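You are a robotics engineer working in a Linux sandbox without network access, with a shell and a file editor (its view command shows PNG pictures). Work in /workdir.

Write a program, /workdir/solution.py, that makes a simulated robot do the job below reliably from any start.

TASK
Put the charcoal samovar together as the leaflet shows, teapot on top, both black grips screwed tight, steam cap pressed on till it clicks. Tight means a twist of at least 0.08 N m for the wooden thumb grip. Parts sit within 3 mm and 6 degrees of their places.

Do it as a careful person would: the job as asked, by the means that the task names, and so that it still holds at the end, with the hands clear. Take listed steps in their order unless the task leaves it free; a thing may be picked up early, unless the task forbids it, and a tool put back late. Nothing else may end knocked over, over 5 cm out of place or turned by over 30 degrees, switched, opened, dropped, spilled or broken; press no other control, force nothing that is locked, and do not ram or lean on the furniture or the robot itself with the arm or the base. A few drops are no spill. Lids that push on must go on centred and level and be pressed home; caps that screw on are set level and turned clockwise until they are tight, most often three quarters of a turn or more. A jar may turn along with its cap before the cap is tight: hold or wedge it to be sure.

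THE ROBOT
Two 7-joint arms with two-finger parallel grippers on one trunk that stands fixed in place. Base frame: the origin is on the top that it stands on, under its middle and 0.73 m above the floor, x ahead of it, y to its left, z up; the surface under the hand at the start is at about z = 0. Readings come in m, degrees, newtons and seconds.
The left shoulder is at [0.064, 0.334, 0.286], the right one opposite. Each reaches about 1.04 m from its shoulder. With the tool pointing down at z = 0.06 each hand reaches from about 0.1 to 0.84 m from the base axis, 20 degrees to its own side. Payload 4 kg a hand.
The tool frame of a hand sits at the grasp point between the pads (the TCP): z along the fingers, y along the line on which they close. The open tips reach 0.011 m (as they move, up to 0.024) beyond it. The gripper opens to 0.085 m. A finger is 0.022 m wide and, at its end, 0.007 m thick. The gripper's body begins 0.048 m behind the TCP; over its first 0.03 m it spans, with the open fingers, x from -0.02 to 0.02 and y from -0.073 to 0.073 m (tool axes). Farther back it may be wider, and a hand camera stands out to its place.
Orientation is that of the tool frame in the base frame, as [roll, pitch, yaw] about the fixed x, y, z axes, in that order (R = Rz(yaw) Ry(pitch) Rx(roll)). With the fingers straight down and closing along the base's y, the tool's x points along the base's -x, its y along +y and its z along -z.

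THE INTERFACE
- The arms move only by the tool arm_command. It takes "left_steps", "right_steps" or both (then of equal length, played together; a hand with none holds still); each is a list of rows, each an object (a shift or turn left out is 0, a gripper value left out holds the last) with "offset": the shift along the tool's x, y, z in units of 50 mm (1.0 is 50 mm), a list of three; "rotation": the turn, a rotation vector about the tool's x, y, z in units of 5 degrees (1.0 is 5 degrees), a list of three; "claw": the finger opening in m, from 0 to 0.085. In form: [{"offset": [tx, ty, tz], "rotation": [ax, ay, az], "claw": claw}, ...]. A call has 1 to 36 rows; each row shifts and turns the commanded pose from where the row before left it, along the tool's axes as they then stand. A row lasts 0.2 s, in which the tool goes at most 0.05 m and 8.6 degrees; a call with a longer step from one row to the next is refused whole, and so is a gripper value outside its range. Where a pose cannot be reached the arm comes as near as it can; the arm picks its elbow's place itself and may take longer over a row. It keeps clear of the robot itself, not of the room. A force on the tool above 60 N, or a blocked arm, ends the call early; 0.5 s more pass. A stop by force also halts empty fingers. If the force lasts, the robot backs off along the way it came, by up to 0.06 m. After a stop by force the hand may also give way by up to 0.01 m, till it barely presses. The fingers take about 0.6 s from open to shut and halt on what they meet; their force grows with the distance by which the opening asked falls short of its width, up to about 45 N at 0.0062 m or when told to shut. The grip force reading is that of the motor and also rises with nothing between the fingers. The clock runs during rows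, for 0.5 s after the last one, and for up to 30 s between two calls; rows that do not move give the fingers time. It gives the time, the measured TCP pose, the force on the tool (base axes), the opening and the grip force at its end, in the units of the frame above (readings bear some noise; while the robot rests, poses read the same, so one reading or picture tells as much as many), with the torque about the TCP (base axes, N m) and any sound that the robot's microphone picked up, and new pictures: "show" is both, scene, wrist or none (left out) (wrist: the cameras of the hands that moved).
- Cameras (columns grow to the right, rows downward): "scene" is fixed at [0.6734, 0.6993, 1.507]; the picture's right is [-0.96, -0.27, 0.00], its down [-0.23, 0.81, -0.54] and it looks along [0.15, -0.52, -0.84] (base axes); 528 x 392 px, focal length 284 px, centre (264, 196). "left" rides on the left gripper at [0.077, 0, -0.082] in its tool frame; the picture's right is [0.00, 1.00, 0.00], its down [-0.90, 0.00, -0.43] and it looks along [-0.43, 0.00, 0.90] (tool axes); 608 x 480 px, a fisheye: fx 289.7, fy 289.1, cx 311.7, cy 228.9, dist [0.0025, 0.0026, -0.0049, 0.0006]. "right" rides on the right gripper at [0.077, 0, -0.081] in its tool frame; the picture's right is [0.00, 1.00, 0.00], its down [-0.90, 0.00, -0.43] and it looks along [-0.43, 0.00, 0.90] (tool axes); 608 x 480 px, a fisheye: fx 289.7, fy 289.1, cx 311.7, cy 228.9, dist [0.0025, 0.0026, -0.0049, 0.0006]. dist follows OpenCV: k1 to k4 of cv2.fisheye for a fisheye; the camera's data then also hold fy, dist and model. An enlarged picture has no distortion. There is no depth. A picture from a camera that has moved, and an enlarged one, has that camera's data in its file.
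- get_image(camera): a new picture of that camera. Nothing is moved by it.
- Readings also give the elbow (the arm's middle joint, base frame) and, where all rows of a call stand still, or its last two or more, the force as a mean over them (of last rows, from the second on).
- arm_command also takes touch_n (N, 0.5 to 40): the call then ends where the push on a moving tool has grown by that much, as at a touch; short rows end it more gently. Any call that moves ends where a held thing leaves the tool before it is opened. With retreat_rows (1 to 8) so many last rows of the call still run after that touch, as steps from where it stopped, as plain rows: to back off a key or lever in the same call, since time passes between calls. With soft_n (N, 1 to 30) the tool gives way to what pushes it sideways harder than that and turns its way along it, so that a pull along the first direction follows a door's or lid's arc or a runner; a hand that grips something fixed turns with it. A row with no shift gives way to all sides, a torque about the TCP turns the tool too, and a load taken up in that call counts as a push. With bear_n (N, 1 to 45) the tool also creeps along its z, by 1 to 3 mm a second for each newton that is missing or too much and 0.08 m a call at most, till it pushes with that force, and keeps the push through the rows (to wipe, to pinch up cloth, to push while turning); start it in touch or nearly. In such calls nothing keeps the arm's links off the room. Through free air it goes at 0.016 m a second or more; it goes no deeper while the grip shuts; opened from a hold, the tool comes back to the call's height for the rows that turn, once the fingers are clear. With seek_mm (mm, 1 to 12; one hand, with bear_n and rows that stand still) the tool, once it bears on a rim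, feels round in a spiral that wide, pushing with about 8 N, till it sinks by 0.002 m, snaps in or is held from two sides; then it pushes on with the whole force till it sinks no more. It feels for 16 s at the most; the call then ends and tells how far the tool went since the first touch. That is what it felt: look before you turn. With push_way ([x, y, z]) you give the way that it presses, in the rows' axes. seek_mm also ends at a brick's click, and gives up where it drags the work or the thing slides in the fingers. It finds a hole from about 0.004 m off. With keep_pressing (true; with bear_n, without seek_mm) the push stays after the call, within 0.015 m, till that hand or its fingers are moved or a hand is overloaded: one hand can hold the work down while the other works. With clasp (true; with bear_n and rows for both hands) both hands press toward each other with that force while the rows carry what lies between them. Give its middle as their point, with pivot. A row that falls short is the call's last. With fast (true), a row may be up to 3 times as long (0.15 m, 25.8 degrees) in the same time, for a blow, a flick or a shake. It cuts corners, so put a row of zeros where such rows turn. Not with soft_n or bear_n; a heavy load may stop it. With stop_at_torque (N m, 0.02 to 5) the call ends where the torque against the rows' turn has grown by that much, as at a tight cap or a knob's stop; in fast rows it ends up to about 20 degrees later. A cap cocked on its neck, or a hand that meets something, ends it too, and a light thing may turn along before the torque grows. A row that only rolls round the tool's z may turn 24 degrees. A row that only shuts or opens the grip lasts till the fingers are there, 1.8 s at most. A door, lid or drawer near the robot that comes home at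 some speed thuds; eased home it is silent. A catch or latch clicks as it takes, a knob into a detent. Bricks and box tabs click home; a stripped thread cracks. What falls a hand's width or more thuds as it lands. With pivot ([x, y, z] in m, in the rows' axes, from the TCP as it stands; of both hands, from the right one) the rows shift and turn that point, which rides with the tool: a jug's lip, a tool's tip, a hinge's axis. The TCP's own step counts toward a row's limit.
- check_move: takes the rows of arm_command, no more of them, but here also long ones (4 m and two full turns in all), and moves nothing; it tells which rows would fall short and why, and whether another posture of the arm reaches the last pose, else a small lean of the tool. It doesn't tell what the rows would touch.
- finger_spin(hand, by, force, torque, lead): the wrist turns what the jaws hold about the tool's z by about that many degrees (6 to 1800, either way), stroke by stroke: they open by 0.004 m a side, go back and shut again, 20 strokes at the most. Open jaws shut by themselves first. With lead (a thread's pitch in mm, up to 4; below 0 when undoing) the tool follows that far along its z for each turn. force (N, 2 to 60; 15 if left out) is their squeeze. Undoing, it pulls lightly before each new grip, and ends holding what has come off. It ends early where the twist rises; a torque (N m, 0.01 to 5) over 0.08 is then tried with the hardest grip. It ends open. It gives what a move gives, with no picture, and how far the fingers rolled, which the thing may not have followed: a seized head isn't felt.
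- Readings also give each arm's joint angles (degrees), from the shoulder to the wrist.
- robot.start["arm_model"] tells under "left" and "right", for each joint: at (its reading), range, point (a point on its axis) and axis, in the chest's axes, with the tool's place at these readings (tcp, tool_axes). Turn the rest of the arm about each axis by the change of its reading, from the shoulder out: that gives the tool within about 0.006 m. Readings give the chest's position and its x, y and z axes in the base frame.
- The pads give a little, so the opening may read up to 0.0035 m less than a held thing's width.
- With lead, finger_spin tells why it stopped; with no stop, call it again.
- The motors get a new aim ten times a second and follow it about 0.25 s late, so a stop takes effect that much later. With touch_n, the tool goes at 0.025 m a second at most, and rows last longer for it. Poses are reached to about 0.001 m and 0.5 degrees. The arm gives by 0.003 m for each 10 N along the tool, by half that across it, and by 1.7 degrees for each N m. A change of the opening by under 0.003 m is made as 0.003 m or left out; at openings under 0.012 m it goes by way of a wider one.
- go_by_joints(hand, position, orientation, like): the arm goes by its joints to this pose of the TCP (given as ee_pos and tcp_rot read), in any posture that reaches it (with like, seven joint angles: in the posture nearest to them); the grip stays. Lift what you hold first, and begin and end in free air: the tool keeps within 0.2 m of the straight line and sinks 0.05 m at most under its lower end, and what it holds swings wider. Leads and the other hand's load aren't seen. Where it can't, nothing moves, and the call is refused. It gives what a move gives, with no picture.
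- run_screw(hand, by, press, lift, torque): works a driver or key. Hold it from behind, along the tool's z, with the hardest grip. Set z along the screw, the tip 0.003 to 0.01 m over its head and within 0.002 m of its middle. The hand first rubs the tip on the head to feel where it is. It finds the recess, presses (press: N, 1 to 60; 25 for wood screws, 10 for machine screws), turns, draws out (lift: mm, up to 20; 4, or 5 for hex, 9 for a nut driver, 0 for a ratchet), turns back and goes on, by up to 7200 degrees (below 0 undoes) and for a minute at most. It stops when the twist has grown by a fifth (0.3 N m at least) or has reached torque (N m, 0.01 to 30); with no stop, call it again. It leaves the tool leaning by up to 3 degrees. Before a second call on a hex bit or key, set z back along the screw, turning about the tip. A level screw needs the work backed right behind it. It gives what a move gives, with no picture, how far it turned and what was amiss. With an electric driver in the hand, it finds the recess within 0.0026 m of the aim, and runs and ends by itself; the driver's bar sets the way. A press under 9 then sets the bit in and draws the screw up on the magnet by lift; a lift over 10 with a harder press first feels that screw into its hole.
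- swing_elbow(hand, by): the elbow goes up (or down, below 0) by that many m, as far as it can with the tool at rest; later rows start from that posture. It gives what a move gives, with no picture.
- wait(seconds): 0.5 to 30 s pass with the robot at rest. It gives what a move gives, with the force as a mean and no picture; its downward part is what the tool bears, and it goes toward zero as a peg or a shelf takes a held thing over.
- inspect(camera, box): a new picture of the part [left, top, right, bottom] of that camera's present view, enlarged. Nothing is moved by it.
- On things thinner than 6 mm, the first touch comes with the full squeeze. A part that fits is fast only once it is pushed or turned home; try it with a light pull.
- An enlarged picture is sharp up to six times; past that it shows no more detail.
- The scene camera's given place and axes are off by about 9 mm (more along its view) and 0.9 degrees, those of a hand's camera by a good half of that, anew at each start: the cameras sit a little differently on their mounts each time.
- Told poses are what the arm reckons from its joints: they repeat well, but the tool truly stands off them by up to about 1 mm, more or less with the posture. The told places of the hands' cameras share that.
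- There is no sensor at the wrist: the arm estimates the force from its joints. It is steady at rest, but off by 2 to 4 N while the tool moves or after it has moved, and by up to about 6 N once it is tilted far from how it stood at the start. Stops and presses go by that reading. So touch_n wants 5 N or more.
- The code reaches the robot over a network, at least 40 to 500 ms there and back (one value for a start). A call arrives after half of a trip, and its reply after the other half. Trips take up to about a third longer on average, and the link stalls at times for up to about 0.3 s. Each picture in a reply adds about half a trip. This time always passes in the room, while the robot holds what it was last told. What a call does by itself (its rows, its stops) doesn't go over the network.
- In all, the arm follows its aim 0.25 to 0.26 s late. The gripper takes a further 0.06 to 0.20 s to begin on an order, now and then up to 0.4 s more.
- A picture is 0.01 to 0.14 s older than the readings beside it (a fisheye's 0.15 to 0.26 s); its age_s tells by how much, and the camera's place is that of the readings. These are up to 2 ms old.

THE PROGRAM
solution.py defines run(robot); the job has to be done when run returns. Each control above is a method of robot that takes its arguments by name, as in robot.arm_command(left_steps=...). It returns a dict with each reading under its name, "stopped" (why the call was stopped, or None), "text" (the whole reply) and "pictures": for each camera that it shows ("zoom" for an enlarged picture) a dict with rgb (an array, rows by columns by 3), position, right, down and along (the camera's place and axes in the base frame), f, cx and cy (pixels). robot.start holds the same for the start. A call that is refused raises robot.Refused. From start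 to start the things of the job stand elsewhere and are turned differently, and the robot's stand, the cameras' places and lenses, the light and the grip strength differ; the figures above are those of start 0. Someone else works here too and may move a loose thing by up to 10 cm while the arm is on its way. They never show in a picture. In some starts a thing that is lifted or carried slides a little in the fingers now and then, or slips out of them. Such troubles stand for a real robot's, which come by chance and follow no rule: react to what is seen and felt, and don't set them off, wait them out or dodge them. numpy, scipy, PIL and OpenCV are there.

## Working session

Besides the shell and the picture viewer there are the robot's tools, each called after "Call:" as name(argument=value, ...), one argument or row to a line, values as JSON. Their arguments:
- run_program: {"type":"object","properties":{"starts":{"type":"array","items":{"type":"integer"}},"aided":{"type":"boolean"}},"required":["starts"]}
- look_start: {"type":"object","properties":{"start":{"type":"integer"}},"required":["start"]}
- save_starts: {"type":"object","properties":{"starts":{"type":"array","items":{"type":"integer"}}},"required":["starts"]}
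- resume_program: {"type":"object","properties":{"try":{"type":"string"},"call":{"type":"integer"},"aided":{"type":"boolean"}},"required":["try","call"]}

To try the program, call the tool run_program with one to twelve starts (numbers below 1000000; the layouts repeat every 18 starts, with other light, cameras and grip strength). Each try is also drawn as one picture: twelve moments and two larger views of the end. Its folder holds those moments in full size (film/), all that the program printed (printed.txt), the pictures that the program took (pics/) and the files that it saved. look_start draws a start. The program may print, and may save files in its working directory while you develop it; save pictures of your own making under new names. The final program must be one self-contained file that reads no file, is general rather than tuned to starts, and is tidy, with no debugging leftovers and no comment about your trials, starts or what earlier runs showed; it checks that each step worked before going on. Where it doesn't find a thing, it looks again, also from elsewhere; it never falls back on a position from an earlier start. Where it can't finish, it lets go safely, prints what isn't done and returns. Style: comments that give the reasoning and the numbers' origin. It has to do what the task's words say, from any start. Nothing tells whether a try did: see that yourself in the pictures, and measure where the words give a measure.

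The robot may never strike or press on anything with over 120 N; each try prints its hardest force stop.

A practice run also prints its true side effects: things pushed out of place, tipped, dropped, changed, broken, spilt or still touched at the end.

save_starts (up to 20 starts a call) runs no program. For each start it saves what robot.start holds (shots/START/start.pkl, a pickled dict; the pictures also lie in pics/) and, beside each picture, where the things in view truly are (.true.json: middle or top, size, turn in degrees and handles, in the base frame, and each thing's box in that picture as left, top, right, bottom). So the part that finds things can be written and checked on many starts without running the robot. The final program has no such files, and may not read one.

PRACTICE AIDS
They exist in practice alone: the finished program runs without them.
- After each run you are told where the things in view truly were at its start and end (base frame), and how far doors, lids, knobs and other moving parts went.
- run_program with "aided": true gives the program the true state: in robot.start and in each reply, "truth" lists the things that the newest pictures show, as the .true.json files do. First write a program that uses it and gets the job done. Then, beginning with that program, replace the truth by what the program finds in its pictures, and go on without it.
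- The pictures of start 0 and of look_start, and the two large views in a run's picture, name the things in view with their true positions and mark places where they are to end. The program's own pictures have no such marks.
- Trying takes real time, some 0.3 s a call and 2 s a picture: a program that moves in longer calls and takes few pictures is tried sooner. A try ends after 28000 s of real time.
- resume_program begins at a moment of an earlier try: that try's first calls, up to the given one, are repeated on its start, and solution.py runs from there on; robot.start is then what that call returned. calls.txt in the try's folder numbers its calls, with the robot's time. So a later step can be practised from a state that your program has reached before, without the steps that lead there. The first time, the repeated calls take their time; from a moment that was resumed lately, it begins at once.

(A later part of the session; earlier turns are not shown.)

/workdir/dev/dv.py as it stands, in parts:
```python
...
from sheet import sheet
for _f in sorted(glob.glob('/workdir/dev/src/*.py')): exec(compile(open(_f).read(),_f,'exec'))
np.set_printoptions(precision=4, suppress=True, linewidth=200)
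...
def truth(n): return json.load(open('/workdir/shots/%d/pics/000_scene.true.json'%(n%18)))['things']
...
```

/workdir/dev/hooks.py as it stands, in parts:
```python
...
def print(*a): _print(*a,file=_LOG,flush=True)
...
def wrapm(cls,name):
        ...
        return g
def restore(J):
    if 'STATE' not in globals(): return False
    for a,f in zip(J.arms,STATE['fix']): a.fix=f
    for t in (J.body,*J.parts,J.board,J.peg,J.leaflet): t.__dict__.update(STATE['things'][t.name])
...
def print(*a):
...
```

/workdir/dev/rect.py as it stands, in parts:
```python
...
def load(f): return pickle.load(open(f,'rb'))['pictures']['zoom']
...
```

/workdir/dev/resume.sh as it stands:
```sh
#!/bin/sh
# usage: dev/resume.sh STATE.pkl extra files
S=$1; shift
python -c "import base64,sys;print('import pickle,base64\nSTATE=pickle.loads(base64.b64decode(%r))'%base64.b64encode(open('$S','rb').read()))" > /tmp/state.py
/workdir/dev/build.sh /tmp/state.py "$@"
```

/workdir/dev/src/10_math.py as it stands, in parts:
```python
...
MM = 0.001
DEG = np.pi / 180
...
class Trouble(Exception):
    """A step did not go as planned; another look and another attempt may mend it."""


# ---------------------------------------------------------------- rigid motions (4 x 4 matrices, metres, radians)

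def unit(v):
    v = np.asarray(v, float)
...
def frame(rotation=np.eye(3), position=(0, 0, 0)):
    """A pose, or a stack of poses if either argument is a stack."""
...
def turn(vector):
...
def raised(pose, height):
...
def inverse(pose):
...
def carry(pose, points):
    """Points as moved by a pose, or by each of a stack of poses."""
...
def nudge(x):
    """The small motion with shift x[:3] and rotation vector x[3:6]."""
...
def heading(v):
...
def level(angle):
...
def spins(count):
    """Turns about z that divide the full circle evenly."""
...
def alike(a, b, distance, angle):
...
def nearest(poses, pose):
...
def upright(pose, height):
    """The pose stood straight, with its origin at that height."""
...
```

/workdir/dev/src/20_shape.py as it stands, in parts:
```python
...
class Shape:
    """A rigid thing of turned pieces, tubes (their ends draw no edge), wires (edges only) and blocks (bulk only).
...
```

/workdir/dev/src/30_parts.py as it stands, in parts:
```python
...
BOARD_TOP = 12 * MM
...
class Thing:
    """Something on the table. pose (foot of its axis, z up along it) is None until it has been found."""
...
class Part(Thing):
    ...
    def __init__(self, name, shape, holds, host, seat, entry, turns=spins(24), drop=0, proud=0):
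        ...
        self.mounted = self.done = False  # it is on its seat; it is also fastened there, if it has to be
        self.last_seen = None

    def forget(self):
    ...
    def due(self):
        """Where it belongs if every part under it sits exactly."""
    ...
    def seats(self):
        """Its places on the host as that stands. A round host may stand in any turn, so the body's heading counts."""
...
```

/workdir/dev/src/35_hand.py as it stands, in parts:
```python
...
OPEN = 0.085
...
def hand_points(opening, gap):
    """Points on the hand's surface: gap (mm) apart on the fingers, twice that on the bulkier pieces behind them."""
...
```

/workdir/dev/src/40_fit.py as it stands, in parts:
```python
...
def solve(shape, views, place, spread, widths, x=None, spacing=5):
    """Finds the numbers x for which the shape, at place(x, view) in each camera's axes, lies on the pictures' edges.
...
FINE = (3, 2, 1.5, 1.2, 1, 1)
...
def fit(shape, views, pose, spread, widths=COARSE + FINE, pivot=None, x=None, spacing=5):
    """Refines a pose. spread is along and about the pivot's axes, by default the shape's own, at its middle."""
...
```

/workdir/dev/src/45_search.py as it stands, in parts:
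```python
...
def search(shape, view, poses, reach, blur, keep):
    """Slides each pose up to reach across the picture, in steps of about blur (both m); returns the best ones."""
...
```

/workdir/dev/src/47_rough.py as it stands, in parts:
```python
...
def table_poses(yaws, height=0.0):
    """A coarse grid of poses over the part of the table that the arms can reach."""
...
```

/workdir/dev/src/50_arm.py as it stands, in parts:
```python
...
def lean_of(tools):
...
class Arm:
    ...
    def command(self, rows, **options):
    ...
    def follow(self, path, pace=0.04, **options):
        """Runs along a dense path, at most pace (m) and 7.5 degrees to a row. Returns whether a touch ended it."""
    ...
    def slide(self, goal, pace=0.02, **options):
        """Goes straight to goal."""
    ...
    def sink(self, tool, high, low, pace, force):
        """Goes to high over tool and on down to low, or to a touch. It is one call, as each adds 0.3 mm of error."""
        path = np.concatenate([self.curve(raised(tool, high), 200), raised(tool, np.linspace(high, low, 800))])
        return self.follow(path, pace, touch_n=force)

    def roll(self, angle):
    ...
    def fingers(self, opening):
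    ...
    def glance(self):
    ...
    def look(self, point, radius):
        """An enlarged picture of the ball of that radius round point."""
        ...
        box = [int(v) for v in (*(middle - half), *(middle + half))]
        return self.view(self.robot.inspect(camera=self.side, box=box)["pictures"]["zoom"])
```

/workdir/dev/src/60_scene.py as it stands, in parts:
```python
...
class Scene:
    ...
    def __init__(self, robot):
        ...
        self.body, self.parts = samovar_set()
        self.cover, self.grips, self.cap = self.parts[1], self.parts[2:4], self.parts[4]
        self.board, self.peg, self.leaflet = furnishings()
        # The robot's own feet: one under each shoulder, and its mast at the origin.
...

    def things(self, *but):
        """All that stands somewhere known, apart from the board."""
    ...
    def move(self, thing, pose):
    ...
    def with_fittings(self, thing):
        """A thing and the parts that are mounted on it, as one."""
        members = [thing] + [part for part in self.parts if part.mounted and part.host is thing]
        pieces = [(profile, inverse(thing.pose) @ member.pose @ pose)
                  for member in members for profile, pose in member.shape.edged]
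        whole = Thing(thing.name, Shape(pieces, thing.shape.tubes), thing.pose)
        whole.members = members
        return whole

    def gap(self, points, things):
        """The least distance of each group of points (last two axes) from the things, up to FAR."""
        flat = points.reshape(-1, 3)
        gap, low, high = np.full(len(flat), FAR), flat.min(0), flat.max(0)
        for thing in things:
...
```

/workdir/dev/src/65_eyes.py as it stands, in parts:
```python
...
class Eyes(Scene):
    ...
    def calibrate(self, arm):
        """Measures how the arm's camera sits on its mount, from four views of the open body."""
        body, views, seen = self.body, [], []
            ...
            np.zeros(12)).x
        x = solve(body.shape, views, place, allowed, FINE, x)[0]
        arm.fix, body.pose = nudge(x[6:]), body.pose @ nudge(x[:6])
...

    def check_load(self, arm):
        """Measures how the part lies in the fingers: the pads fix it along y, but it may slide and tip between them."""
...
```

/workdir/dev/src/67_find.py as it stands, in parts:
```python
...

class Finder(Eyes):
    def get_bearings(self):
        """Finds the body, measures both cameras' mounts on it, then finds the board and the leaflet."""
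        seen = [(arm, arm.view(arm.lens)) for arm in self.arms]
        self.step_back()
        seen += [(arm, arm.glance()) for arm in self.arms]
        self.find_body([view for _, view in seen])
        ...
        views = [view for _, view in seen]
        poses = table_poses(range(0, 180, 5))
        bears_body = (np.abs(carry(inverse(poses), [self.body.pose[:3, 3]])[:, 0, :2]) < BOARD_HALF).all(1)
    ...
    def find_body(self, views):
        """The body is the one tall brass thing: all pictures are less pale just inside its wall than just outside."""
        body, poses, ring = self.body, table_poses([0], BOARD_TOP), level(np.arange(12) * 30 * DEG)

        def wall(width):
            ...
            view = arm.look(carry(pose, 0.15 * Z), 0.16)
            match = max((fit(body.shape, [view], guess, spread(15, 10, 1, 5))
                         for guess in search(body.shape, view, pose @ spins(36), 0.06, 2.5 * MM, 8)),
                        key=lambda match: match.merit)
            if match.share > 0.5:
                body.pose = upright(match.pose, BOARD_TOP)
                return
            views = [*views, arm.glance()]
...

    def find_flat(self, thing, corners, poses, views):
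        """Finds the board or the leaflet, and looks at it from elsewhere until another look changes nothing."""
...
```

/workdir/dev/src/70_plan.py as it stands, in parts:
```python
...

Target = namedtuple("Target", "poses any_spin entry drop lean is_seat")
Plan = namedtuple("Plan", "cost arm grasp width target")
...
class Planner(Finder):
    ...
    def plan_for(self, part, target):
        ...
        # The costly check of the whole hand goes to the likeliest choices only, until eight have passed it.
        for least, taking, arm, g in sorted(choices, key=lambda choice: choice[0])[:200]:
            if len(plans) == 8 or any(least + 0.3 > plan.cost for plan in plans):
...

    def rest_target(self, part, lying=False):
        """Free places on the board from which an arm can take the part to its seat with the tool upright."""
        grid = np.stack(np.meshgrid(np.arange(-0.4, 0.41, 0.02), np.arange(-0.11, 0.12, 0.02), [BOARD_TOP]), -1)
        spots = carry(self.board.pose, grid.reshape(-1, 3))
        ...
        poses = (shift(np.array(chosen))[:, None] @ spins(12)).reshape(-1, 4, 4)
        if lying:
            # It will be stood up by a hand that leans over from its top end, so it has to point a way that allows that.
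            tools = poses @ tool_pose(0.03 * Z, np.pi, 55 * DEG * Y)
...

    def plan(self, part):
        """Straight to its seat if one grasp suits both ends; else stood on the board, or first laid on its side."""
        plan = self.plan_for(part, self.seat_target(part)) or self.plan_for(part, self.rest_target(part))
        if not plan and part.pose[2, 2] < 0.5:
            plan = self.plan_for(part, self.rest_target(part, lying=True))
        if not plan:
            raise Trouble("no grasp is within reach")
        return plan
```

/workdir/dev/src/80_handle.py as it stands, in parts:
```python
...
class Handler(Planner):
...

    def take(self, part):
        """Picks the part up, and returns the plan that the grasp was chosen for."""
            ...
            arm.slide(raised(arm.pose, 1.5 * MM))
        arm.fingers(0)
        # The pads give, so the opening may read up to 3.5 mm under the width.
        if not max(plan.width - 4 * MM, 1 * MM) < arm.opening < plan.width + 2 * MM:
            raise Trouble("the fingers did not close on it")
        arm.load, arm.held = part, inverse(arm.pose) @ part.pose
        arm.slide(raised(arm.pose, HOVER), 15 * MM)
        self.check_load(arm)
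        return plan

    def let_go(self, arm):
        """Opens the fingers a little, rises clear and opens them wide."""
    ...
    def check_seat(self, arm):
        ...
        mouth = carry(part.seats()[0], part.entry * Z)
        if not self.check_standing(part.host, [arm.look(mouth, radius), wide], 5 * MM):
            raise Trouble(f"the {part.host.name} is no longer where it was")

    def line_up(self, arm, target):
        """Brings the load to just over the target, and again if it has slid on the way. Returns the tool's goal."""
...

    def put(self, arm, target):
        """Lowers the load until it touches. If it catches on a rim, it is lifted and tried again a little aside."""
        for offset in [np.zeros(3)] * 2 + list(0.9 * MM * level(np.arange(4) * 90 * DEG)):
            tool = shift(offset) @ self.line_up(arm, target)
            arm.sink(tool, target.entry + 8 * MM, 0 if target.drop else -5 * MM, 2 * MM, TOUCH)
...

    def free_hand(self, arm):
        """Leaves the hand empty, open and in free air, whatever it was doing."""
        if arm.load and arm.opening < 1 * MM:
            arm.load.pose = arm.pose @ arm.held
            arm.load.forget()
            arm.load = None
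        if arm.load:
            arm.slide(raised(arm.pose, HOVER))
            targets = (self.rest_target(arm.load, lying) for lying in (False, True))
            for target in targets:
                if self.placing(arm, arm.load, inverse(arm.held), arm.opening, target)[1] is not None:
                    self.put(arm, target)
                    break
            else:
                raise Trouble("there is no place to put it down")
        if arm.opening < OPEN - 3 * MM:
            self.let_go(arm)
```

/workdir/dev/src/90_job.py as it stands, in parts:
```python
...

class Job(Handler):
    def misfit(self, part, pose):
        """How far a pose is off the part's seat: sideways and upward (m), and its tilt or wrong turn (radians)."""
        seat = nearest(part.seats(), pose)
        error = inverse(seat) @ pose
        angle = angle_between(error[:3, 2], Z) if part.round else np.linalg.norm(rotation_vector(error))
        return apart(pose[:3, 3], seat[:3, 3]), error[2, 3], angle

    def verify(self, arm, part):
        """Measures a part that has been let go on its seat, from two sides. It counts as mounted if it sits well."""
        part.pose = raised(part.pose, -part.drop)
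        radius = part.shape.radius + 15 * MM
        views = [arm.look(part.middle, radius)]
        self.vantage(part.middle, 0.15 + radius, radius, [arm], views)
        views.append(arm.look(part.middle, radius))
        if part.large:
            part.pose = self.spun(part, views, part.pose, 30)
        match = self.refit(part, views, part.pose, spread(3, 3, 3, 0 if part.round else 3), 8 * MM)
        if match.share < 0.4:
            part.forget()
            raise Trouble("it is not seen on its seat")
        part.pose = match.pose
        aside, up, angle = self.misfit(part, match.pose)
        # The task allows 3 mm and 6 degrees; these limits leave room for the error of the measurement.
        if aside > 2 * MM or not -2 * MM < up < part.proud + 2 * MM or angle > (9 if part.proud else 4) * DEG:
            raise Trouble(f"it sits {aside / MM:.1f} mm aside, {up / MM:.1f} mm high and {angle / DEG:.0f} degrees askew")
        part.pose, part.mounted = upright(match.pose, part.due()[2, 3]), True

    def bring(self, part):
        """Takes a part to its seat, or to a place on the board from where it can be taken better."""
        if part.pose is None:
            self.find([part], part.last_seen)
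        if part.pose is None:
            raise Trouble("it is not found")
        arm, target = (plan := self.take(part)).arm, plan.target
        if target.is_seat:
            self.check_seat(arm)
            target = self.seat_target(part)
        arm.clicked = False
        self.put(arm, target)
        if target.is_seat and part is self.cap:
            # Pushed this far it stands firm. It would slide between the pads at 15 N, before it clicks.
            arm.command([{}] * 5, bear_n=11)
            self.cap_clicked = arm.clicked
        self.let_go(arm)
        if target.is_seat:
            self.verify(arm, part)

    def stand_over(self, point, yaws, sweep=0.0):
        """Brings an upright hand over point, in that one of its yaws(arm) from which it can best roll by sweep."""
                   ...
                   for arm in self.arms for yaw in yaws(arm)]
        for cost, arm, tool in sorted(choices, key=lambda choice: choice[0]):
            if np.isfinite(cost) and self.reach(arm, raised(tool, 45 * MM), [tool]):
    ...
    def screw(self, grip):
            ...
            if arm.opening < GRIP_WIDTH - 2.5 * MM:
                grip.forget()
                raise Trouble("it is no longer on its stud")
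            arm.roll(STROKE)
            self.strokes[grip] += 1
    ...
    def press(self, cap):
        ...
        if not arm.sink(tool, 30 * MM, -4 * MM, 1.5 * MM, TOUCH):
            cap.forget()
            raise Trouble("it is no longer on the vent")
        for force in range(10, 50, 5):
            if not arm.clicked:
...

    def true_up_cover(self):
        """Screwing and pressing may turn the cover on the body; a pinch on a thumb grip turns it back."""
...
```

```bash
cd /workdir && python - <<'E'
def sub(p,*pairs):
    p='dev/src/'+p; s=open(p).read()
    for a,b in pairs:
        if isinstance(a,tuple):
            i=s.index(a[0]); j=s.index(a[1],i) if a[1] else len(s); s=s[:i]+b+s[j:]
        else:
            assert s.count(a)==1,(p,a,s.count(a)); s=s.replace(a,b)
    open(p,'w').write(s)
open('dev/ed.py','w').write('''def sub(p,*pairs):
    p=p if '/' in p else 'dev/src/'+p; s=open(p).read()
    for a,b in pairs:
        if isinstance(a,tuple):
            i=s.index(a[0]); j=s.index(a[1],i) if a[1] else len(s); s=s[:i]+b+s[j:]
        else:
            assert s.count(a)==1,(p,a,s.count(a)); s=s.replace(a,b)
    open(p,'w').write(s)
''')
sub('10_math.py',('''may mend it."""
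''','''may mend it."""


class Stuck(Exception):
    """All that might have mended it has been tried."""
'''))
sub('30_parts.py',('''        self.last_seen = None
''','''        self.last_seen, self.placings = None, 0
'''))
sub('50_arm.py',('''        return self.follow(path, pace, touch_n=force)
''','''        # A push that grows slowly may pass unfelt, but the arm yields to it and stays short of its aim.
        return self.follow(path, pace, touch_n=force) or self.pose[2, 3] > path[-1, 2, 3] + 2.5 * MM
'''),
('''        return self.view(self.robot.inspect(camera=self.side, box=box)["pictures"]["zoom"])
''','''        picture = self.robot.inspect(camera=self.side, box=box)["pictures"]["zoom"]
        # A very wide box, once straightened, shows less in its middle than the whole picture does.
        return self.view(picture) if picture["f"] > self.lens["f"] else self.glance()
'''))
sub('60_scene.py',(('''        members = [thing] + [part''','''    def gap'''),'''        members = [thing]
        for part in self.parts:  # hosts come before what they carry
            if part.mounted and part.host in members:
                members.append(part)
        edged, tubes = ([(profile, inverse(thing.pose) @ member.pose @ pose) for member in members
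                         for profile, pose in getattr(member.shape, kind)] for kind in ("edged", "tubes"))
        whole = Thing(thing.name, Shape(edged, tubes, blunt=thing.shape.blunt / DEG), thing.pose)
        whole.members = members
        return whole

'''))
sub('65_eyes.py',('''        """Measures how the arm's camera sits on its mount, from four views of the open body."""''',
'''        """Measures how the arm's camera sits on its mount, from four views of the open body. Returns these."""'''),
(('''        x = solve(body.shape''','''    def check_load'''),'''        x, share, _ = solve(body.shape, views, place, allowed, FINE, x)
        if share < 0.5:
            raise Trouble(f"the {arm.side} camera's views of the body do not agree")
        arm.fix, body.pose = nudge(x[6:]), body.pose @ nudge(x[:6])
        return views

    def check_standing(self, thing, views, reach, alone=False):
        """Looks for a thing that stands flat at a known height. If it is still there, its pose is brought up to date."""
        whole, pose = thing if alone else self.with_fittings(thing), thing.pose
        if thing is not self.body and not thing.round:  # it may have turned on its seat
            pose = self.spun(whole, views, pose, 24)
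        match = self.refit(whole, views, pose, spread(2, 0, 0, 0 if thing.round else 2), reach)
        if match.share > 0.42:
            self.move(thing, match.pose)
        return match.share > 0.42

    def check_body(self, arm):
        """Measures the body from where the hand is, which cancels the error of the arm's reckoning around there."""
        view = arm.look(carry(self.body.pose, 0.16 * Z), 0.135)
        return self.check_standing(self.body, [view], 10 * MM), view

'''))
sub('67_find.py',(('''        seen = [(arm, arm.view(arm.lens))''','''        poses = table_poses(range(0, 180'''),'''        self.glances += [(arm, arm.glance()) for arm in self.arms]
        self.find_body([view for _, view in self.glances])
        close = []
        for arm in self.arms:
            close += [(arm, view) for view in self.calibrate(arm)]
            self.glances.append((arm, arm.glance()))
        for arm, view in self.glances + close:
            view.camera = view.told @ arm.fix
        # Only the tap tells the body's front from its back, and any one view may hide it.
        body, views = self.body, [view for _, view in close]
        body.pose = max(body.pose @ spins(2), key=lambda pose: fit(body.shape, views, pose, spread(1, 1, 0, 1), FINE).merit)
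        views = [view for _, view in self.glances]
'''),
('''class Finder(Eyes):
''','''class Finder(Eyes):
    def __init__(self, robot):
        super().__init__(robot)
        self.glances = [(arm, arm.view(arm.lens)) for arm in self.arms]

'''),
('''        body, poses, ring = self.body, table_poses([0], BOARD_TOP), level(np.arange(12) * 30 * DEG)
''','''        shape = self.body.shape if self.body.pose is None else self.with_fittings(self.body).shape
        poses, ring = table_poses([0], BOARD_TOP), level(np.arange(12) * 30 * DEG)
'''),
('''            match = max((fit(body.shape, [view], guess, spread(15, 10, 1, 5))
                         for guess in search(body.shape, view, pose @ spins(36), 0.06, 2.5 * MM, 8)),''',
'''            match = max((fit(shape, [view], guess, spread(15, 10, 1, 5))
                         for guess in search(shape, view, pose @ spins(36), 0.06, 2.5 * MM, 8)),'''),
('''                body.pose = upright(match.pose, BOARD_TOP)
''','''                self.move(self.body, upright(match.pose, BOARD_TOP))
'''),
('''    def find_flat(self''','''    def keep_track_of_body(self):
        """Looks at the body from above, and finds it anew if it has been moved. Returns the arm that looked."""
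        for _ in range(3):
            arm = self.vantage(carry(self.body.pose, 0.16 * Z), 0.28, 0.12)
            seen, view = self.check_body(arm)
            if seen:
                return arm, view
            self.find_body([arm.glance()])
        raise Trouble("the body is not where it seems to be")

    def find_flat(self'''))
sub('70_plan.py',(('''    def rest_target''','''        grid = np.stack'''),'''    def rest_target(self, part, way):
        """Free places on the board, within easy reach of an arm that also reaches the part's seat."""
'''),
('''        if lying:
''','''        if way == "as it is":
            lowered = part.pose[:3, 3] - part.middle * (1, 1, 0) - carry(part.pose, part.shape.cloud)[:, 2].min() * Z
            return Target(poses @ frame(part.pose[:3, :3], lowered), False, 30 * MM, 0, MOST_LEAN, False)
        if way == "lying":
'''),
(('''    def plan(self''',None),'''    def plan(self, part):
        """Straight to its seat if one grasp suits both ends; else by way of a free place, as near upright as can be."""
        plan = self.plan_for(part, self.seat_target(part))
        for way in WAYS:
            if not plan and (way != "lying" or part.pose[2, 2] < 0.5):
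                plan = self.plan_for(part, self.rest_target(part, way))
        if not plan:
            raise Trouble("no grasp is within reach")
        return plan
'''),
('''Target = namedtuple''','''WAYS = ("upright", "lying", "as it is")  # to put a part down on the board, the best first

Target = namedtuple'''))
sub('80_handle.py',(('''    def take(self''','''    def let_go'''),'''    def pinch(self, part, plan, opening):
        """Lowers the hand from over its grasp, and shuts it on the part."""
        arm, tool = plan.arm, part.pose @ plan.grasp
        arm.fingers(plan.width + TAKE_SPARE)
        if arm.sink(tool, HOVER - 15 * MM, 0, 5 * MM, TOUCH + 3):
            if arm.pose[2, 3] > tool[2, 3] + 3 * MM:
                self.refused.append((arm, tool))
                raise Trouble("the fingers met something on the way down")
            arm.slide(raised(arm.pose, 1.5 * MM))
        arm.fingers(opening)
        # The pads give, so the opening may read up to 3.5 mm under the width.
        if not max(plan.width - 4 * MM, 1 * MM) < arm.opening < plan.width + 2 * MM:
            raise Trouble("the fingers did not close on it")

    def take(self, part):
        """Picks the part up. Returns the arm, and the target that the grasp was chosen for."""
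        plan = self.approach(part)
        arm = plan.arm
        self.pinch(part, plan, 0)
        arm.load, arm.held = part, inverse(arm.pose) @ part.pose
        arm.slide(raised(arm.pose, HOVER), 15 * MM)
        self.check_load(arm)
        return arm, plan.target

'''),
('''        if not self.check_standing(part.host, [arm.look(mouth, radius), wide], 5 * MM):''',
'''        # The body is measured alone here, as the cover has 0.5 mm of play on it.
        if not self.check_standing(part.host, [arm.look(mouth, radius), wide], 5 * MM, alone=part.host is self.body):'''),
(('''    def free_hand''',None),'''    def free_hand(self, arm):
        """Leaves the hand empty, open and in free air, whatever it was doing."""
        part = arm.load
        if part:
            arm.slide(raised(arm.pose, 30 * MM))
            part.pose = arm.pose @ arm.held
        if part and arm.opening < 1 * MM:
            part.forget()
            arm.load = None
        if arm.load:
            targets = (self.rest_target(part, way) for way in WAYS)
            fitting = (target for target in targets
                       if self.placing(arm, part, inverse(arm.held), arm.opening, target)[1] is not None)
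            target = next(fitting, None)
            if not target:
                raise Trouble("there is no place to put it down")
            self.put(arm, target, watch=False)
        if arm.opening < OPEN - 3 * MM:
            self.let_go(arm)
'''),
('''    def line_up(self, arm, target):''','''    def line_up(self, arm, target, watch):'''),
('''            self.check_load(arm)
            if alike(held''','''            if watch:
                self.check_load(arm)
            if alike(held'''),
('''    def put(self, arm, target):''','''    def put(self, arm, target, watch=True):'''),
('self.line_up(arm, target)','self.line_up(arm, target, watch)'))
sub('90_job.py',(('''class Job''','''    def misfit'''),'''class Job(Handler):
    def __init__(self, robot):
        super().__init__(robot)
        self.strokes = dict.fromkeys(self.grips, 0)  # how many each grip has been given since it was set on its stud
        self.cap_clicked = False

'''),
(('''    def verify''','''    def stand_over'''),'''    def verify(self, arm, part):
        """Measures a part that has been let go on its seat, from two sides. It counts as mounted if it sits well."""
        part.mounted, radius = False, part.shape.radius + 15 * MM
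        views = [arm.look(part.middle, radius)]
        for _ in range(3):
            self.vantage(part.middle, 0.15 + radius, radius, [arm], views)
            views.append(arm.look(part.middle, radius))
            pose = part.pose if part.round else self.spun(part, views[-2:], part.pose, 30)
            match = self.refit(part, views[-2:], pose, spread(3, 3, 3, 0 if part.round else 3), 8 * MM)
            if match.share > 0.4:
                break
        else:
            part.forget()
            raise Trouble("it is not seen on its seat")
        part.pose = match.pose
        aside, up, angle = self.misfit(part, match.pose)
        # The task allows 3 mm and 6 degrees. Two thirds of that are aimed at, to leave room for the measurement's error.
        slack = 2 / 3 if part.placings < 3 else 1
        # A part that has yet to be screwed or pressed home may stand high and lean.
        off = max(aside, -up, up - part.proud) / (3 * MM), angle / ((14 if part.proud else 6) * DEG)
        if max(off) > slack:
            raise Trouble(f"it sits {aside / MM:.1f} mm aside, {up / MM:.1f} mm high and {angle / DEG:.0f} degrees askew")
        part.pose, part.mounted = upright(match.pose, part.due()[2, 3]), True

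    def bring(self, part):
        """Takes a part to its seat, or to a place on the board from where it can be taken better."""
        if part.pose is None:
            self.find([part], part.last_seen)
        if part.pose is None:
            raise Stuck(f"the {part.name} is not found")
        arm, target = self.take(part)
        if not target.is_seat:
            self.put(arm, target)
            self.let_go(arm)
            return
        self.check_seat(arm)
        arm.clicked = False
        self.put(arm, self.seat_target(part))
        if part is self.cap:
            # Pushed this far it stands firm. It would slide between the pads at 15 N, before it clicks.
            arm.command([{}] * 5, bear_n=11)
            self.cap_clicked = arm.clicked
        self.let_go(arm)
        self.strokes[part], part.placings, part.pose = 0, part.placings + 1, raised(part.pose, -part.drop)
        self.verify(arm, part)

    def doubt(self, arm, part):
        """The fingers did not meet a part where it should sit, so it is looked at again."""
        self.let_go(arm)
        self.verify(arm, part)
        raise Trouble("the fingers missed it")

'''),
('''                grip.forget()
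                raise Trouble("it is no longer on its stud")
''','''                self.doubt(arm, grip)
'''),
('''            cap.forget()
            raise Trouble("it is no longer on the vent")
''','''            self.doubt(arm, cap)
'''),
('''                arm.fingers(0)
                self.let_go(arm)
                return
        raise Trouble("it does not get tight")''','''                self.let_go(arm)
                return
        raise Trouble("it does not get tight")'''),
(('''    def true_up_cover''',None),'''    def true_up(self, part, limit):
        """Measures the turn of a part on its seat, and turns it back by a light pinch if that is over limit."""
        for _ in range(4):
            wide = self.keep_track_of_body()[1]
            radius = part.shape.radius + 15 * MM
            view = self.vantage(part.middle, 0.13 + radius, radius).look(part.middle, radius)
            if not self.check_standing(part, [wide, view], 5 * MM):
                raise Trouble(f"the {part.name} is not seen on its seat")
            error = heading((inverse(part.pose) @ nearest(part.seats(), part.pose))[:3, 0])
            if abs(error) < limit:
                return
            plan = self.plan_for(part, self.seat_target(part))
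            tool = part.pose @ plan.grasp if plan else None
            if plan and self.reach(plan.arm, raised(tool, HOVER), [tool]):
                self.pinch(part, plan, plan.width - 3 * MM)
                plan.arm.slide(part.pose @ turn(Z * error) @ plan.grasp)
                self.let_go(plan.arm)
        print(f"The {part.name} may be turned by {error / DEG:.0f} degrees.")

    def advance(self, part):
        """Does the next thing that the part needs."""
        if not part.mounted:
            self.bring(part)
            return
        if part in self.grips:
            self.screw(part)
        if part is self.cap:
            if not self.cap_clicked:
                self.press(part)
            # Screwing may have turned the cover. At 55 mm from its axis, each degree puts the grips 1 mm off.
            self.true_up(self.cover, 1.2 * DEG)
        if part is self.parts[-1]:
            # The key rolls in its socket when the body is jolted, and the teapot may have been brushed.
            for other in (self.pot, self.key):
                self.true_up(other, 3 * DEG)
        part.done = True

    def persist(self, name, step, finished):
        """Repeats a step until it is finished. After a trouble the hands are freed and the body is looked at."""
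        troubled = False
        for _ in range(14):
            try:
                if troubled:
                    for arm in self.arms:
                        self.free_hand(arm)
                    if self.leaflet.pose is not None:
                        self.keep_track_of_body()
                troubled = False
                step()
                if finished():
                    return
            except (Trouble, self.robot.Refused) as trouble:
                print(f"{name}: {trouble}")
                troubled = True
        raise Stuck(f"{name}: given up")

    def assemble(self):
        self.step_back()
        self.persist("first look", self.get_bearings, lambda: True)
        self.persist("search", lambda: self.find([*self.parts, self.peg]), lambda: True)
        for part in self.parts:
            self.persist(part.name, lambda: self.advance(part), lambda: part.done)


def run(robot):
    job = Job(robot)
    try:
        job.assemble()
    except (Stuck, Trouble, robot.Refused) as trouble:
        print(trouble)
    for arm in job.arms:
        try:
            job.free_hand(arm)
            job.go_home(arm)
        except (Trouble, robot.Refused) as trouble:
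            print(trouble)
    missing = [part.name for part in job.parts if not part.done]
    print("Not done: " + ", ".join(missing) if missing else "The samovar is put together.")
'''))
sub('60_scene.py',('''        self.cover, self.grips, self.cap = self.parts[1], self.parts[2:4], self.parts[4]
''','''        self.key, self.cover, *self.grips, self.cap = self.parts[:5]
        self.pot = self.parts[7]
'''))
sub('dev/hooks.py',('''def restore(J):
    if 'STATE' not in globals(): return False
''','''@wrapm(Scene,'step_back')
def _(old,self):
    if 'STATE' not in globals(): old(self)
@wrapm(Job,'persist')
def _(old,self,name,step,finished):
    if not(name in [p.name for p in self.parts] and finished()): old(self,name,step,finished)
def restore(J):
    if 'STATE' not in globals(): return False
'''))
E
cat > dev/t23.py <<'E'
exec(open('dev/dv.py').read())
class R: pass
for n in map(int,sys.argv[1:]):
    r=R(); r.start=pickle.load(open('shots/%d/start.pkl'%n,'rb'))
    S=Job(r); seed(S,truth(n))
    for a in S.arms: a.pose=a.home
    if S.leaflet.pose is None: S.leaflet.pose=dict(pickle.load(open(sorted(glob.glob('runs/01[67]_start%d/*spot.pkl'%n))[0],'rb'))['things'])['leaflet']
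    out='%2d'%n
    for p in S.parts:
        p.pose=p.seats()[0]; p.mounted=True
        for q in {S.cap:[S.cover],S.parts[-1]:[S.pot,S.key]}.get(p,[]):
            pl=S.plan_for(q,S.seat_target(q))
            out+=' | %s '%q.name[-6:]+('NONE' if not pl else '%s c %.1f w %.0f lean %.0f'%(pl.arm.side[0],pl.cost,pl.width*1e3,lean_of(q.pose@pl.grasp)/DEG))
    print(out)
E
export OMP_NUM_THREADS=1; python dev/t23.py 0 1 2 3 4 5 6 7 8 9 10 11 12 13 15 16 17; python dev/t4.py 3
```

```text
 0 |  cover r c 1.9 w 50 lean 0 | teapot r c 1.4 w 10 lean 0 | ap key NONE
 1 |  cover r c 1.9 w 50 lean 0 | teapot l c 1.2 w 10 lean 0 | ap key NONE
 2 |  cover r c 1.9 w 50 lean 0 | teapot l c 1.3 w 10 lean 0 | ap key NONE
 3 |  cover r c 1.9 w 50 lean 0 | teapot r c 1.4 w 10 lean 0 | ap key NONE
 4 |  cover r c 1.9 w 50 lean 0 | teapot l c 1.4 w 10 lean 0 | ap key NONE
 5 |  cover r c 1.9 w 50 lean 0 | teapot r c 1.3 w 10 lean 0 | ap key NONE
 6 |  cover r c 1.9 w 50 lean 0 | teapot r c 1.2 w 10 lean 0 | ap key NONE
 7 |  cover r c 1.9 w 50 lean 0 | teapot r c 3.1 w 10 lean 0 | ap key NONE
 8 |  cover r c 1.9 w 50 lean 0 | teapot r c 1.3 w 10 lean 0 | ap key NONE
 9 |  cover r c 1.9 w 50 lean 0 | teapot r c 1.2 w 10 lean 0 | ap key NONE
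10 |  cover r c 1.9 w 50 lean 0 | teapot r c 1.2 w 10 lean 0 | ap key NONE
11 |  cover r c 1.9 w 50 lean 0 | teapot r c 1.3 w 10 lean 0 | ap key NONE
12 |  cover r c 1.9 w 50 lean 0 | teapot l c 1.3 w 10 lean 0 | ap key NONE
13 |  cover r c 1.9 w 50 lean 0 | teapot r c 1.3 w 10 lean 0 | ap key NONE
15 |  cover r c 1.9 w 50 lean 0 | teapot l c 1.4 w 10 lean 0 | ap key NONE
16 |  cover l c 1.9 w 50 lean 0 | teapot l c 1.2 w 10 lean 0 | ap key NONE
17 |  cover r c 1.9 w 50 lean 0 | teapot r c 1.3 w 10 lean 0 | ap key NONE
start 3 2.3
   tap key        right c 8.52 w 18 lean  40-> 60 tip [ 0.  0. 15.] REST [ 0.57 -0.03]  routes 11 1.7s
   tap key        right c 2.77 w 4 lean   0->  0 tip [ 0.  0. 47.] seat side [-6. -0.  0.] sl 7 routes 11 1.7s
   eft thumb grip right c 1.65 w 23 lean  10-> 10 tip [ 1. -0. 13.] seat side [-3.  1. -4.] sl 7 routes 11 0.7s
   steam cap      right c 2.07 w 16 lean   8->  8 tip [ 2. -9.  7.] REST [ 0.56 -0.26]  routes 11 1.1s
   steam cap      right c 3.05 w 16 lean  33-> 30 tip [ 0. -0. 11.] REST [ 0.64 -0.26]  routes 11 0.4s
   steam cap      right c 6.22 w 16 lean  60-> 30 tip [-1.  3.  7.] REST [ 0.64 -0.25]  routes 11 0.5s
   steam cap      right c 1.93 w 16 lean   0->  0 tip [-0. -0.  3.] seat side [-6. -0. -3.] sl 8 routes 11 1.7sTraceback (most recent call last):
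  File "<stdin>", line 348, in <module>
  File "<stdin>", line 2, in sub
FileNotFoundError: [Errno 2] No such file or directory: 'dev/src/dev/hooks.py'
```

```bash
cd /workdir && python - <<'E'
exec(open('dev/ed.py').read())
sub('dev/hooks.py',('''def restore(J):
    if 'STATE' not in globals(): return False
''','''@wrapm(Scene,'step_back')
def _(old,self):
    if 'STATE' not in globals(): old(self)
@wrapm(Job,'persist')
def _(old,self,name,step,finished):
    if not(name in [p.name for p in self.parts] and finished()): old(self,name,step,finished)
def restore(J):
    if 'STATE' not in globals(): return False
'''))
E
cat > dev/t24.py <<'E'
exec(open('dev/dv.py').read())
class R: pass
n=0
r=R(); r.start=pickle.load(open('shots/%d/start.pkl'%n,'rb'))
S=Job(r); seed(S,truth(n))
for a in S.arms: a.pose=a.home
for p in S.parts: p.pose=p.seats()[0]; p.mounted=True
g,w,c,f=S.grasps[S.key]; k=np.flatnonzero(w>.03); print(len(k),np.unique(f[k]))
for fam in (200000,201000,200020,199980,201020,200980):
    kk=k[f[k]==fam]
    if not len(kk): continue
    i=kk[c[kk].argmin()]; T=S.key.pose@g[i]
    print(fam,c[i],[S.awkwardness(a,T[None],HOVER) for a in S.arms],[(t.name,round(float(S.gap(np.concatenate(carry(raised(T,np.linspace(0,HOVER,4)),hand_points(w[i]+.014,6))),[t]))*1e3,1)) for t in S.things()][:11])
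E
OMP_NUM_THREADS=1 python dev/t24.py
```

```text
5968 [199830 199840 199850 199860 199870 199880 199890 199900 199910 199920 199930 199940 199950 199960 199970 199980 199990 200000 200010 200020 200030 200040 200050 200060 200070 200080 200090 200100
 200110 200120 200130 200140 200150 200160 200170 200180 200830 200840 200850 200860 200870 200880 200890 200900 200910 200920 200930 200940 200950 200960 200970 200980 200990 201000 201010 201020
 201030 201040 201050 201060 201070 201080 201090 201100 201110 201120 201130 201140 201150 201160 201170 201180]
200000 4.29 [array([0.0002]), array([0.])] [('samovar body', 10.9), ('tap key', 7.2), ('ring cover', 9.3), ('left thumb grip', 30.0), ('right thumb grip', 30.0), ('steam cap', 20.5), ('chimney damper', 30.0), ('teapot crown', 30.0), ('brewing teapot', 18.5), ('leaf infuser', 30.0), ('teapot cover', 30.0)]
201000 4.29 [array([0.0122]), array([inf])] [('samovar body', 6.4), ('tap key', 7.2), ('ring cover', 9.3), ('left thumb grip', 28.6), ('right thumb grip', 28.6), ('steam cap', 17.6), ('chimney damper', 3.0), ('teapot crown', -2.6), ('brewing teapot', -4.3), ('leaf infuser', -0.4), ('teapot cover', -5.4)]
200020 4.29 [array([0.3494]), array([0.3265])] [('samovar body', -2.3), ('tap key', 7.2), ('ring cover', -2.5), ('left thumb grip', 24.7), ('right thumb grip', 24.7), ('steam cap', -1.6), ('chimney damper', 11.8), ('teapot crown', -1.3), ('brewing teapot', -5.6), ('leaf infuser', -0.9), ('teapot cover', -6.7)]
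199980 4.29 [array([0.3265]), array([0.3265])] [('samovar body', 18.9), ('tap key', 7.2), ('ring cover', 19.7), ('left thumb grip', 30.0), ('right thumb grip', 30.0), ('steam cap', 30.0), ('chimney damper', 30.0), ('teapot crown', 30.0), ('brewing teapot', 30.0), ('leaf infuser', 30.0), ('teapot cover', 30.0)]
201020 4.29 [array([0.3858]), array([inf])] [('samovar body', 18.9), ('tap key', 7.2), ('ring cover', 19.7), ('left thumb grip', 30.0), ('right thumb grip', 30.0), ('steam cap', 30.0), ('chimney damper', 30.0), ('teapot crown', 17.3), ('brewing teapot', 4.7), ('leaf infuser', 20.8), ('teapot cover', 20.8)]
200980 4.29 [array([0.3265]), array([1.2865])] [('samovar body', -2.3), ('tap key', 7.2), ('ring cover', -2.5), ('left thumb grip', 23.8), ('right thumb grip', 23.8), ('steam cap', -1.6), ('chimney damper', -4.9), ('teapot crown', -4.3), ('brewing teapot', -5.6), ('leaf infuser', -1.5), ('teapot cover', -6.7)]
```

```bash
cd /workdir && python - <<'E'
exec(open('dev/ed.py').read())
sub('70_plan.py',("key=lambda choice: choice[0])[:200]:","key=lambda choice: choice[0]):"))
E
export OMP_NUM_THREADS=1; time python dev/t23.py 0 1 2 3 4 5 6 7 8 9 10 11 12 13 15 16 17; time python dev/t4.py 3 2 17 | cut -c1-150
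echo "LIMITS.update(troubles=4)" > dev/lim.py; ls runs/019_start7/state_285*; dev/resume.sh runs/019_start7/state_285_steam_cap.pkl dev/truthscene.py dev/hooks.py dev/lim.py
```

```text
 0 |  cover r c 1.9 w 50 lean 0 | teapot r c 1.4 w 10 lean 0 | ap key r c 5.2 w 35 lean 10
 1 |  cover r c 1.9 w 50 lean 0 | teapot l c 1.2 w 10 lean 0 | ap key r c 5.2 w 35 lean 10
 2 |  cover r c 1.9 w 50 lean 0 | teapot l c 1.3 w 10 lean 0 | ap key r c 5.2 w 35 lean 10
 3 |  cover r c 1.9 w 50 lean 0 | teapot r c 1.4 w 10 lean 0 | ap key l c 5.2 w 35 lean 10
 4 |  cover r c 1.9 w 50 lean 0 | teapot l c 1.4 w 10 lean 0 | ap key r c 5.2 w 35 lean 10
 5 |  cover r c 1.9 w 50 lean 0 | teapot r c 1.3 w 10 lean 0 | ap key l c 5.2 w 35 lean 10
 6 |  cover r c 1.9 w 50 lean 0 | teapot r c 1.2 w 10 lean 0 | ap key r c 5.2 w 35 lean 10
 7 |  cover r c 1.9 w 50 lean 0 | teapot r c 3.1 w 10 lean 0 | ap key r c 5.2 w 35 lean 10
 8 |  cover r c 1.9 w 50 lean 0 | teapot r c 1.3 w 10 lean 0 | ap key r c 5.2 w 35 lean 10
 9 |  cover r c 1.9 w 50 lean 0 | teapot r c 1.2 w 10 lean 0 | ap key l c 5.2 w 35 lean 10
10 |  cover r c 1.9 w 50 lean 0 | teapot r c 1.2 w 10 lean 0 | ap key r c 5.2 w 35 lean 10
11 |  cover r c 1.9 w 50 lean 0 | teapot r c 1.3 w 10 lean 0 | ap key r c 5.2 w 35 lean 10
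12 |  cover r c 1.9 w 50 lean 0 | teapot l c 1.3 w 10 lean 0 | ap key r c 5.2 w 35 lean 10
13 |  cover r c 1.9 w 50 lean 0 | teapot r c 1.3 w 10 lean 0 | ap key r c 5.2 w 35 lean 10
15 |  cover r c 1.9 w 50 lean 0 | teapot l c 1.4 w 10 lean 0 | ap key r c 5.2 w 35 lean 10
16 |  cover l c 1.9 w 50 lean 0 | teapot l c 1.2 w 10 lean 0 | ap key l c 5.2 w 35 lean 10
17 |  cover r c 1.9 w 50 lean 0 | teapot r c 1.3 w 10 lean 0 | ap key r c 5.2 w 35 lean 10
start 3 2.6
   tap key        right c 8.52 w 18 lean  40-> 60 tip [ 0.  0. 15.] REST [ 0.57 -0.03]  routes 11 1.9s
   tap key        right c 2.77 w 4 lean   0->  0 tip [ 0.  0. 47.] seat side [-6. -0.  0.] sl 7 routes 11 1.9s
   eft thumb grip right c 1.65 w 23 lean  10-> 10 tip [ 1. -0. 13.] seat side [-3.  1. -4.] sl 7 routes 11 0.8s
   steam cap      right c 2.07 w 16 lean   8->  8 tip [ 2. -9.  7.] REST [ 0.56 -0.26]  routes 11 1.3s
   steam cap      right c 3.05 w 16 lean  33-> 30 tip [ 0. -0. 11.] REST [ 0.64 -0.26]  routes 11 0.5s
   steam cap      right c 6.22 w 16 lean  60-> 30 tip [-1.  3.  7.] REST [ 0.64 -0.25]  routes 11 0.6s
   steam cap      right c 1.93 w 16 lean   0->  0 tip [-0. -0.  3.] seat side [-6. -0. -3.] sl 8 routes 11 1.8s
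start 2 2.5
   steam cap      right c 5.53 w 16 lean  30-> 60 tip [-4.  4. 10.] REST [ 0.66 -0.31]  routes 11 0.9s
   steam cap      left  c 6.58 w 16 lean  60-> 30 tip [-3.  3.  7.] REST [ 0.55 -0.27]  routes 11 1.3s
   steam cap      right c 1.92 w 16 lean   0->  0 tip [-0. -0.  3.] seat side [-7. -0.  0.] sl 3 routes 11 2.0s
   teapot cover   left  c 2.04 w 14 lean  23-> 10 tip [ 0.  0. 19.] seat side [-5.  1. -1.] sl 6 routes 11 2.4s
start 17 2.4
   ght thumb grip right c 6.13 w 23 lean  60-> 30 tip [-3. -3. 13.] REST [ 0.58 -0.32]  routes 11 0.5s
   ght thumb grip right c 5.94 w 23 lean  60-> 30 tip [ 2.  2. 10.] seat side [-9.  0.  2.] sl 19 routes 11 2.0s
runs/019_start7/state_285_steam_cap.pkl
2044 solution.py
real	3m3.564s
user	3m2.328s
sys	0m1.111s

real	0m25.726s
user	0m25.212s
sys	0m0.503s
```

Call:
resume_program(
  try="019_start7",
  call=285,
  aided=true,
)

```text
start 7: the program crashed; ended at 613 s after 0 calls; force stops 0; side effects: none; picture: runs/021_start7/film.png
truly, at the start (base frame, m): charcoal samovar middle [0.488, -0.152, 0.112], turned -141.0 degrees; tap key middle [0.658, -0.022, 0.042], turned -120.0 degrees; ring cover middle [0.636, -0.306, 0.025], turned 133.0 degrees; chimney damper middle [0.673, -0.468, 0.025], turned 66.0 degrees; teapot crown middle [0.235, 0.14, 0.035], turned -166.0 degrees; brewing teapot middle [0.315, -0.023, 0.045], turned 155.0 degrees; leaf infuser middle [0.44, 0.216, 0.031], turned -135.0 degrees; teapot cover middle [0.548, 0.053, 0.027], turned 76.0 degrees; wooden thumb grip middle [0.803, -0.21, 0.025], turned 106.0 degrees; wooden thumb grip middle [0.866, -0.277, 0.025], turned 174.0 degrees; steam cap middle [0.723, -0.101, 0.021], turned -95.0 degrees; samovar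 leaflet middle [0.447, -0.474, 0.133], turned 130.0 degrees; samovar board middle [0.515, -0.097, 0.018], turned 133.0 degrees
truly, at the end (base frame, m): charcoal samovar middle [0.485, -0.15, 0.112], turned -141.0 degrees; tap key middle [0.442, -0.097, 0.12], turned -136.0 degrees; ring cover middle [0.504, -0.173, 0.184], turned -139.0 degrees; chimney damper middle [0.673, -0.468, 0.025], turned 66.0 degrees; teapot crown middle [0.236, 0.14, 0.035], turned -166.0 degrees; brewing teapot middle [0.315, -0.023, 0.045], turned 155.0 degrees; leaf infuser middle [0.44, 0.216, 0.031], turned -135.0 degrees; teapot cover middle [0.548, 0.053, 0.027], turned 76.0 degrees; wooden thumb grip middle [0.463, -0.209, 0.196], turned 101.0 degrees; wooden thumb grip middle [0.546, -0.137, 0.196], turned -176.0 degrees; steam cap middle [0.469, -0.131, 0.193], turned -85.0 degrees; samovar board middle [0.515, -0.097, 0.018], turned 133.0 degrees; samovar leaflet middle [0.447, -0.474, 0.133], turned 130.0 degrees
~~~~~~~~~^^^^^^^
  File "solution.py", line 980, in go_home
    if not self.travel(arm, arm.home):
           ~~~~~~~~~~~^^^^^^^^^^^^^^^
  File "solution.py", line 966, in travel
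    self.go_home(other)
    ~~~~~~~~~~~~^^^^^^^
  File "solution.py", line 980, in go_home
    if not self.travel(arm, arm.home):
           ~~~~~~~~~~~^^^^^^^^^^^^^^^
  File "solution.py", line 966, in travel
    self.go_home(other)
    ~~~~~~~~~~~~^^^^^^^
  File "solution.py", line 980, in go_home
    if not self.travel(arm, arm.home):
           ~~~~~~~~~~~^^^^^^^^^^^^^^^
  File "solution.py", line 966, in travel
    self.go_home(other)
    ~~~~~~~~~~~~^^^^^^^
  File "solution.py", line 980, in go_home
    if not self.travel(arm, arm.home):
           ~~~~~~~~~~~^^^^^^^^^^^^^^^
  File "solution.py", line 966, in travel
    self.go_home(other)
    ~~~~~~~~~~~~^^^^^^^
  File "solution.py", line 980, in go_home
    if not self.travel(arm, arm.home):
           ~~~~~~~~~~~^^^^^^^^^^^^^^^
  File "solution.py", line 966, in travel
    self.go_home(other)
    ~~~~~~~~~~~~^^^^^^^
  File "solution.py", line 980, in go_home
    if not self.travel(arm, arm.home):
           ~~~~~~~~~~~^^^^^^^^^^^^^^^
  File "solution.py", line 966, in travel
    self.go_home(other)
    ~~~~~~~~~~~~^^^^^^^
  File "solution.py", line 980, in go_home
    if not self.travel(arm, arm.home):
           ~~~~~~~~~~~^^^^^^^^^^^^^^^
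  File "solution.py", line 966, in travel
    self.go_home(other)
    ~~~~~~~~~~~~^^^^^^^
  File "solution.py", line 980, in go_home
    if not self.travel(arm, arm.home):
           ~~~~~~~~~~~^^^^^^^^^^^^^^^
  File "solution.py", line 966, in travel
    self.go_home(other)
    ~~~~~~~~~~~~^^^^^^^
  File "solution.py", line 980, in go_home
    if not self.travel(arm, arm.home):
           ~~~~~~~~~~~^^^^^^^^^^^^^^^
  File "solution.py", line 966, in travel
    self.go_home(other)
    ~~~~~~~~~~~~^^^^^^^
  File "solution.py", line 980, in go_home
    if not self.travel(arm, arm.home):
           ~~~~~~~~~~~^^^^^^^^^^^^^^^
  File "solution.py", line 966, in travel
    self.go_home(other)
    ~~~~~~~~~~~~^^^^^^^
  File "solution.py", line 980, in go_home
    if not self.travel(arm, arm.home):
           ~~~~~~~~~~~^^^^^^^^^^^^^^^
  File "solution.py", line 965, in travel
    if other is not arm and np.linalg.norm(other.pose[:3, 3] - other.home[:3, 3]) > 0.03:
                            ~~~~~~~~~~~~~~^^^^^^^^^^^^^^^^^^^^^^^^^^^^^^^^^^^^^^^
RecursionError: maximum recursion depth exceeded
```

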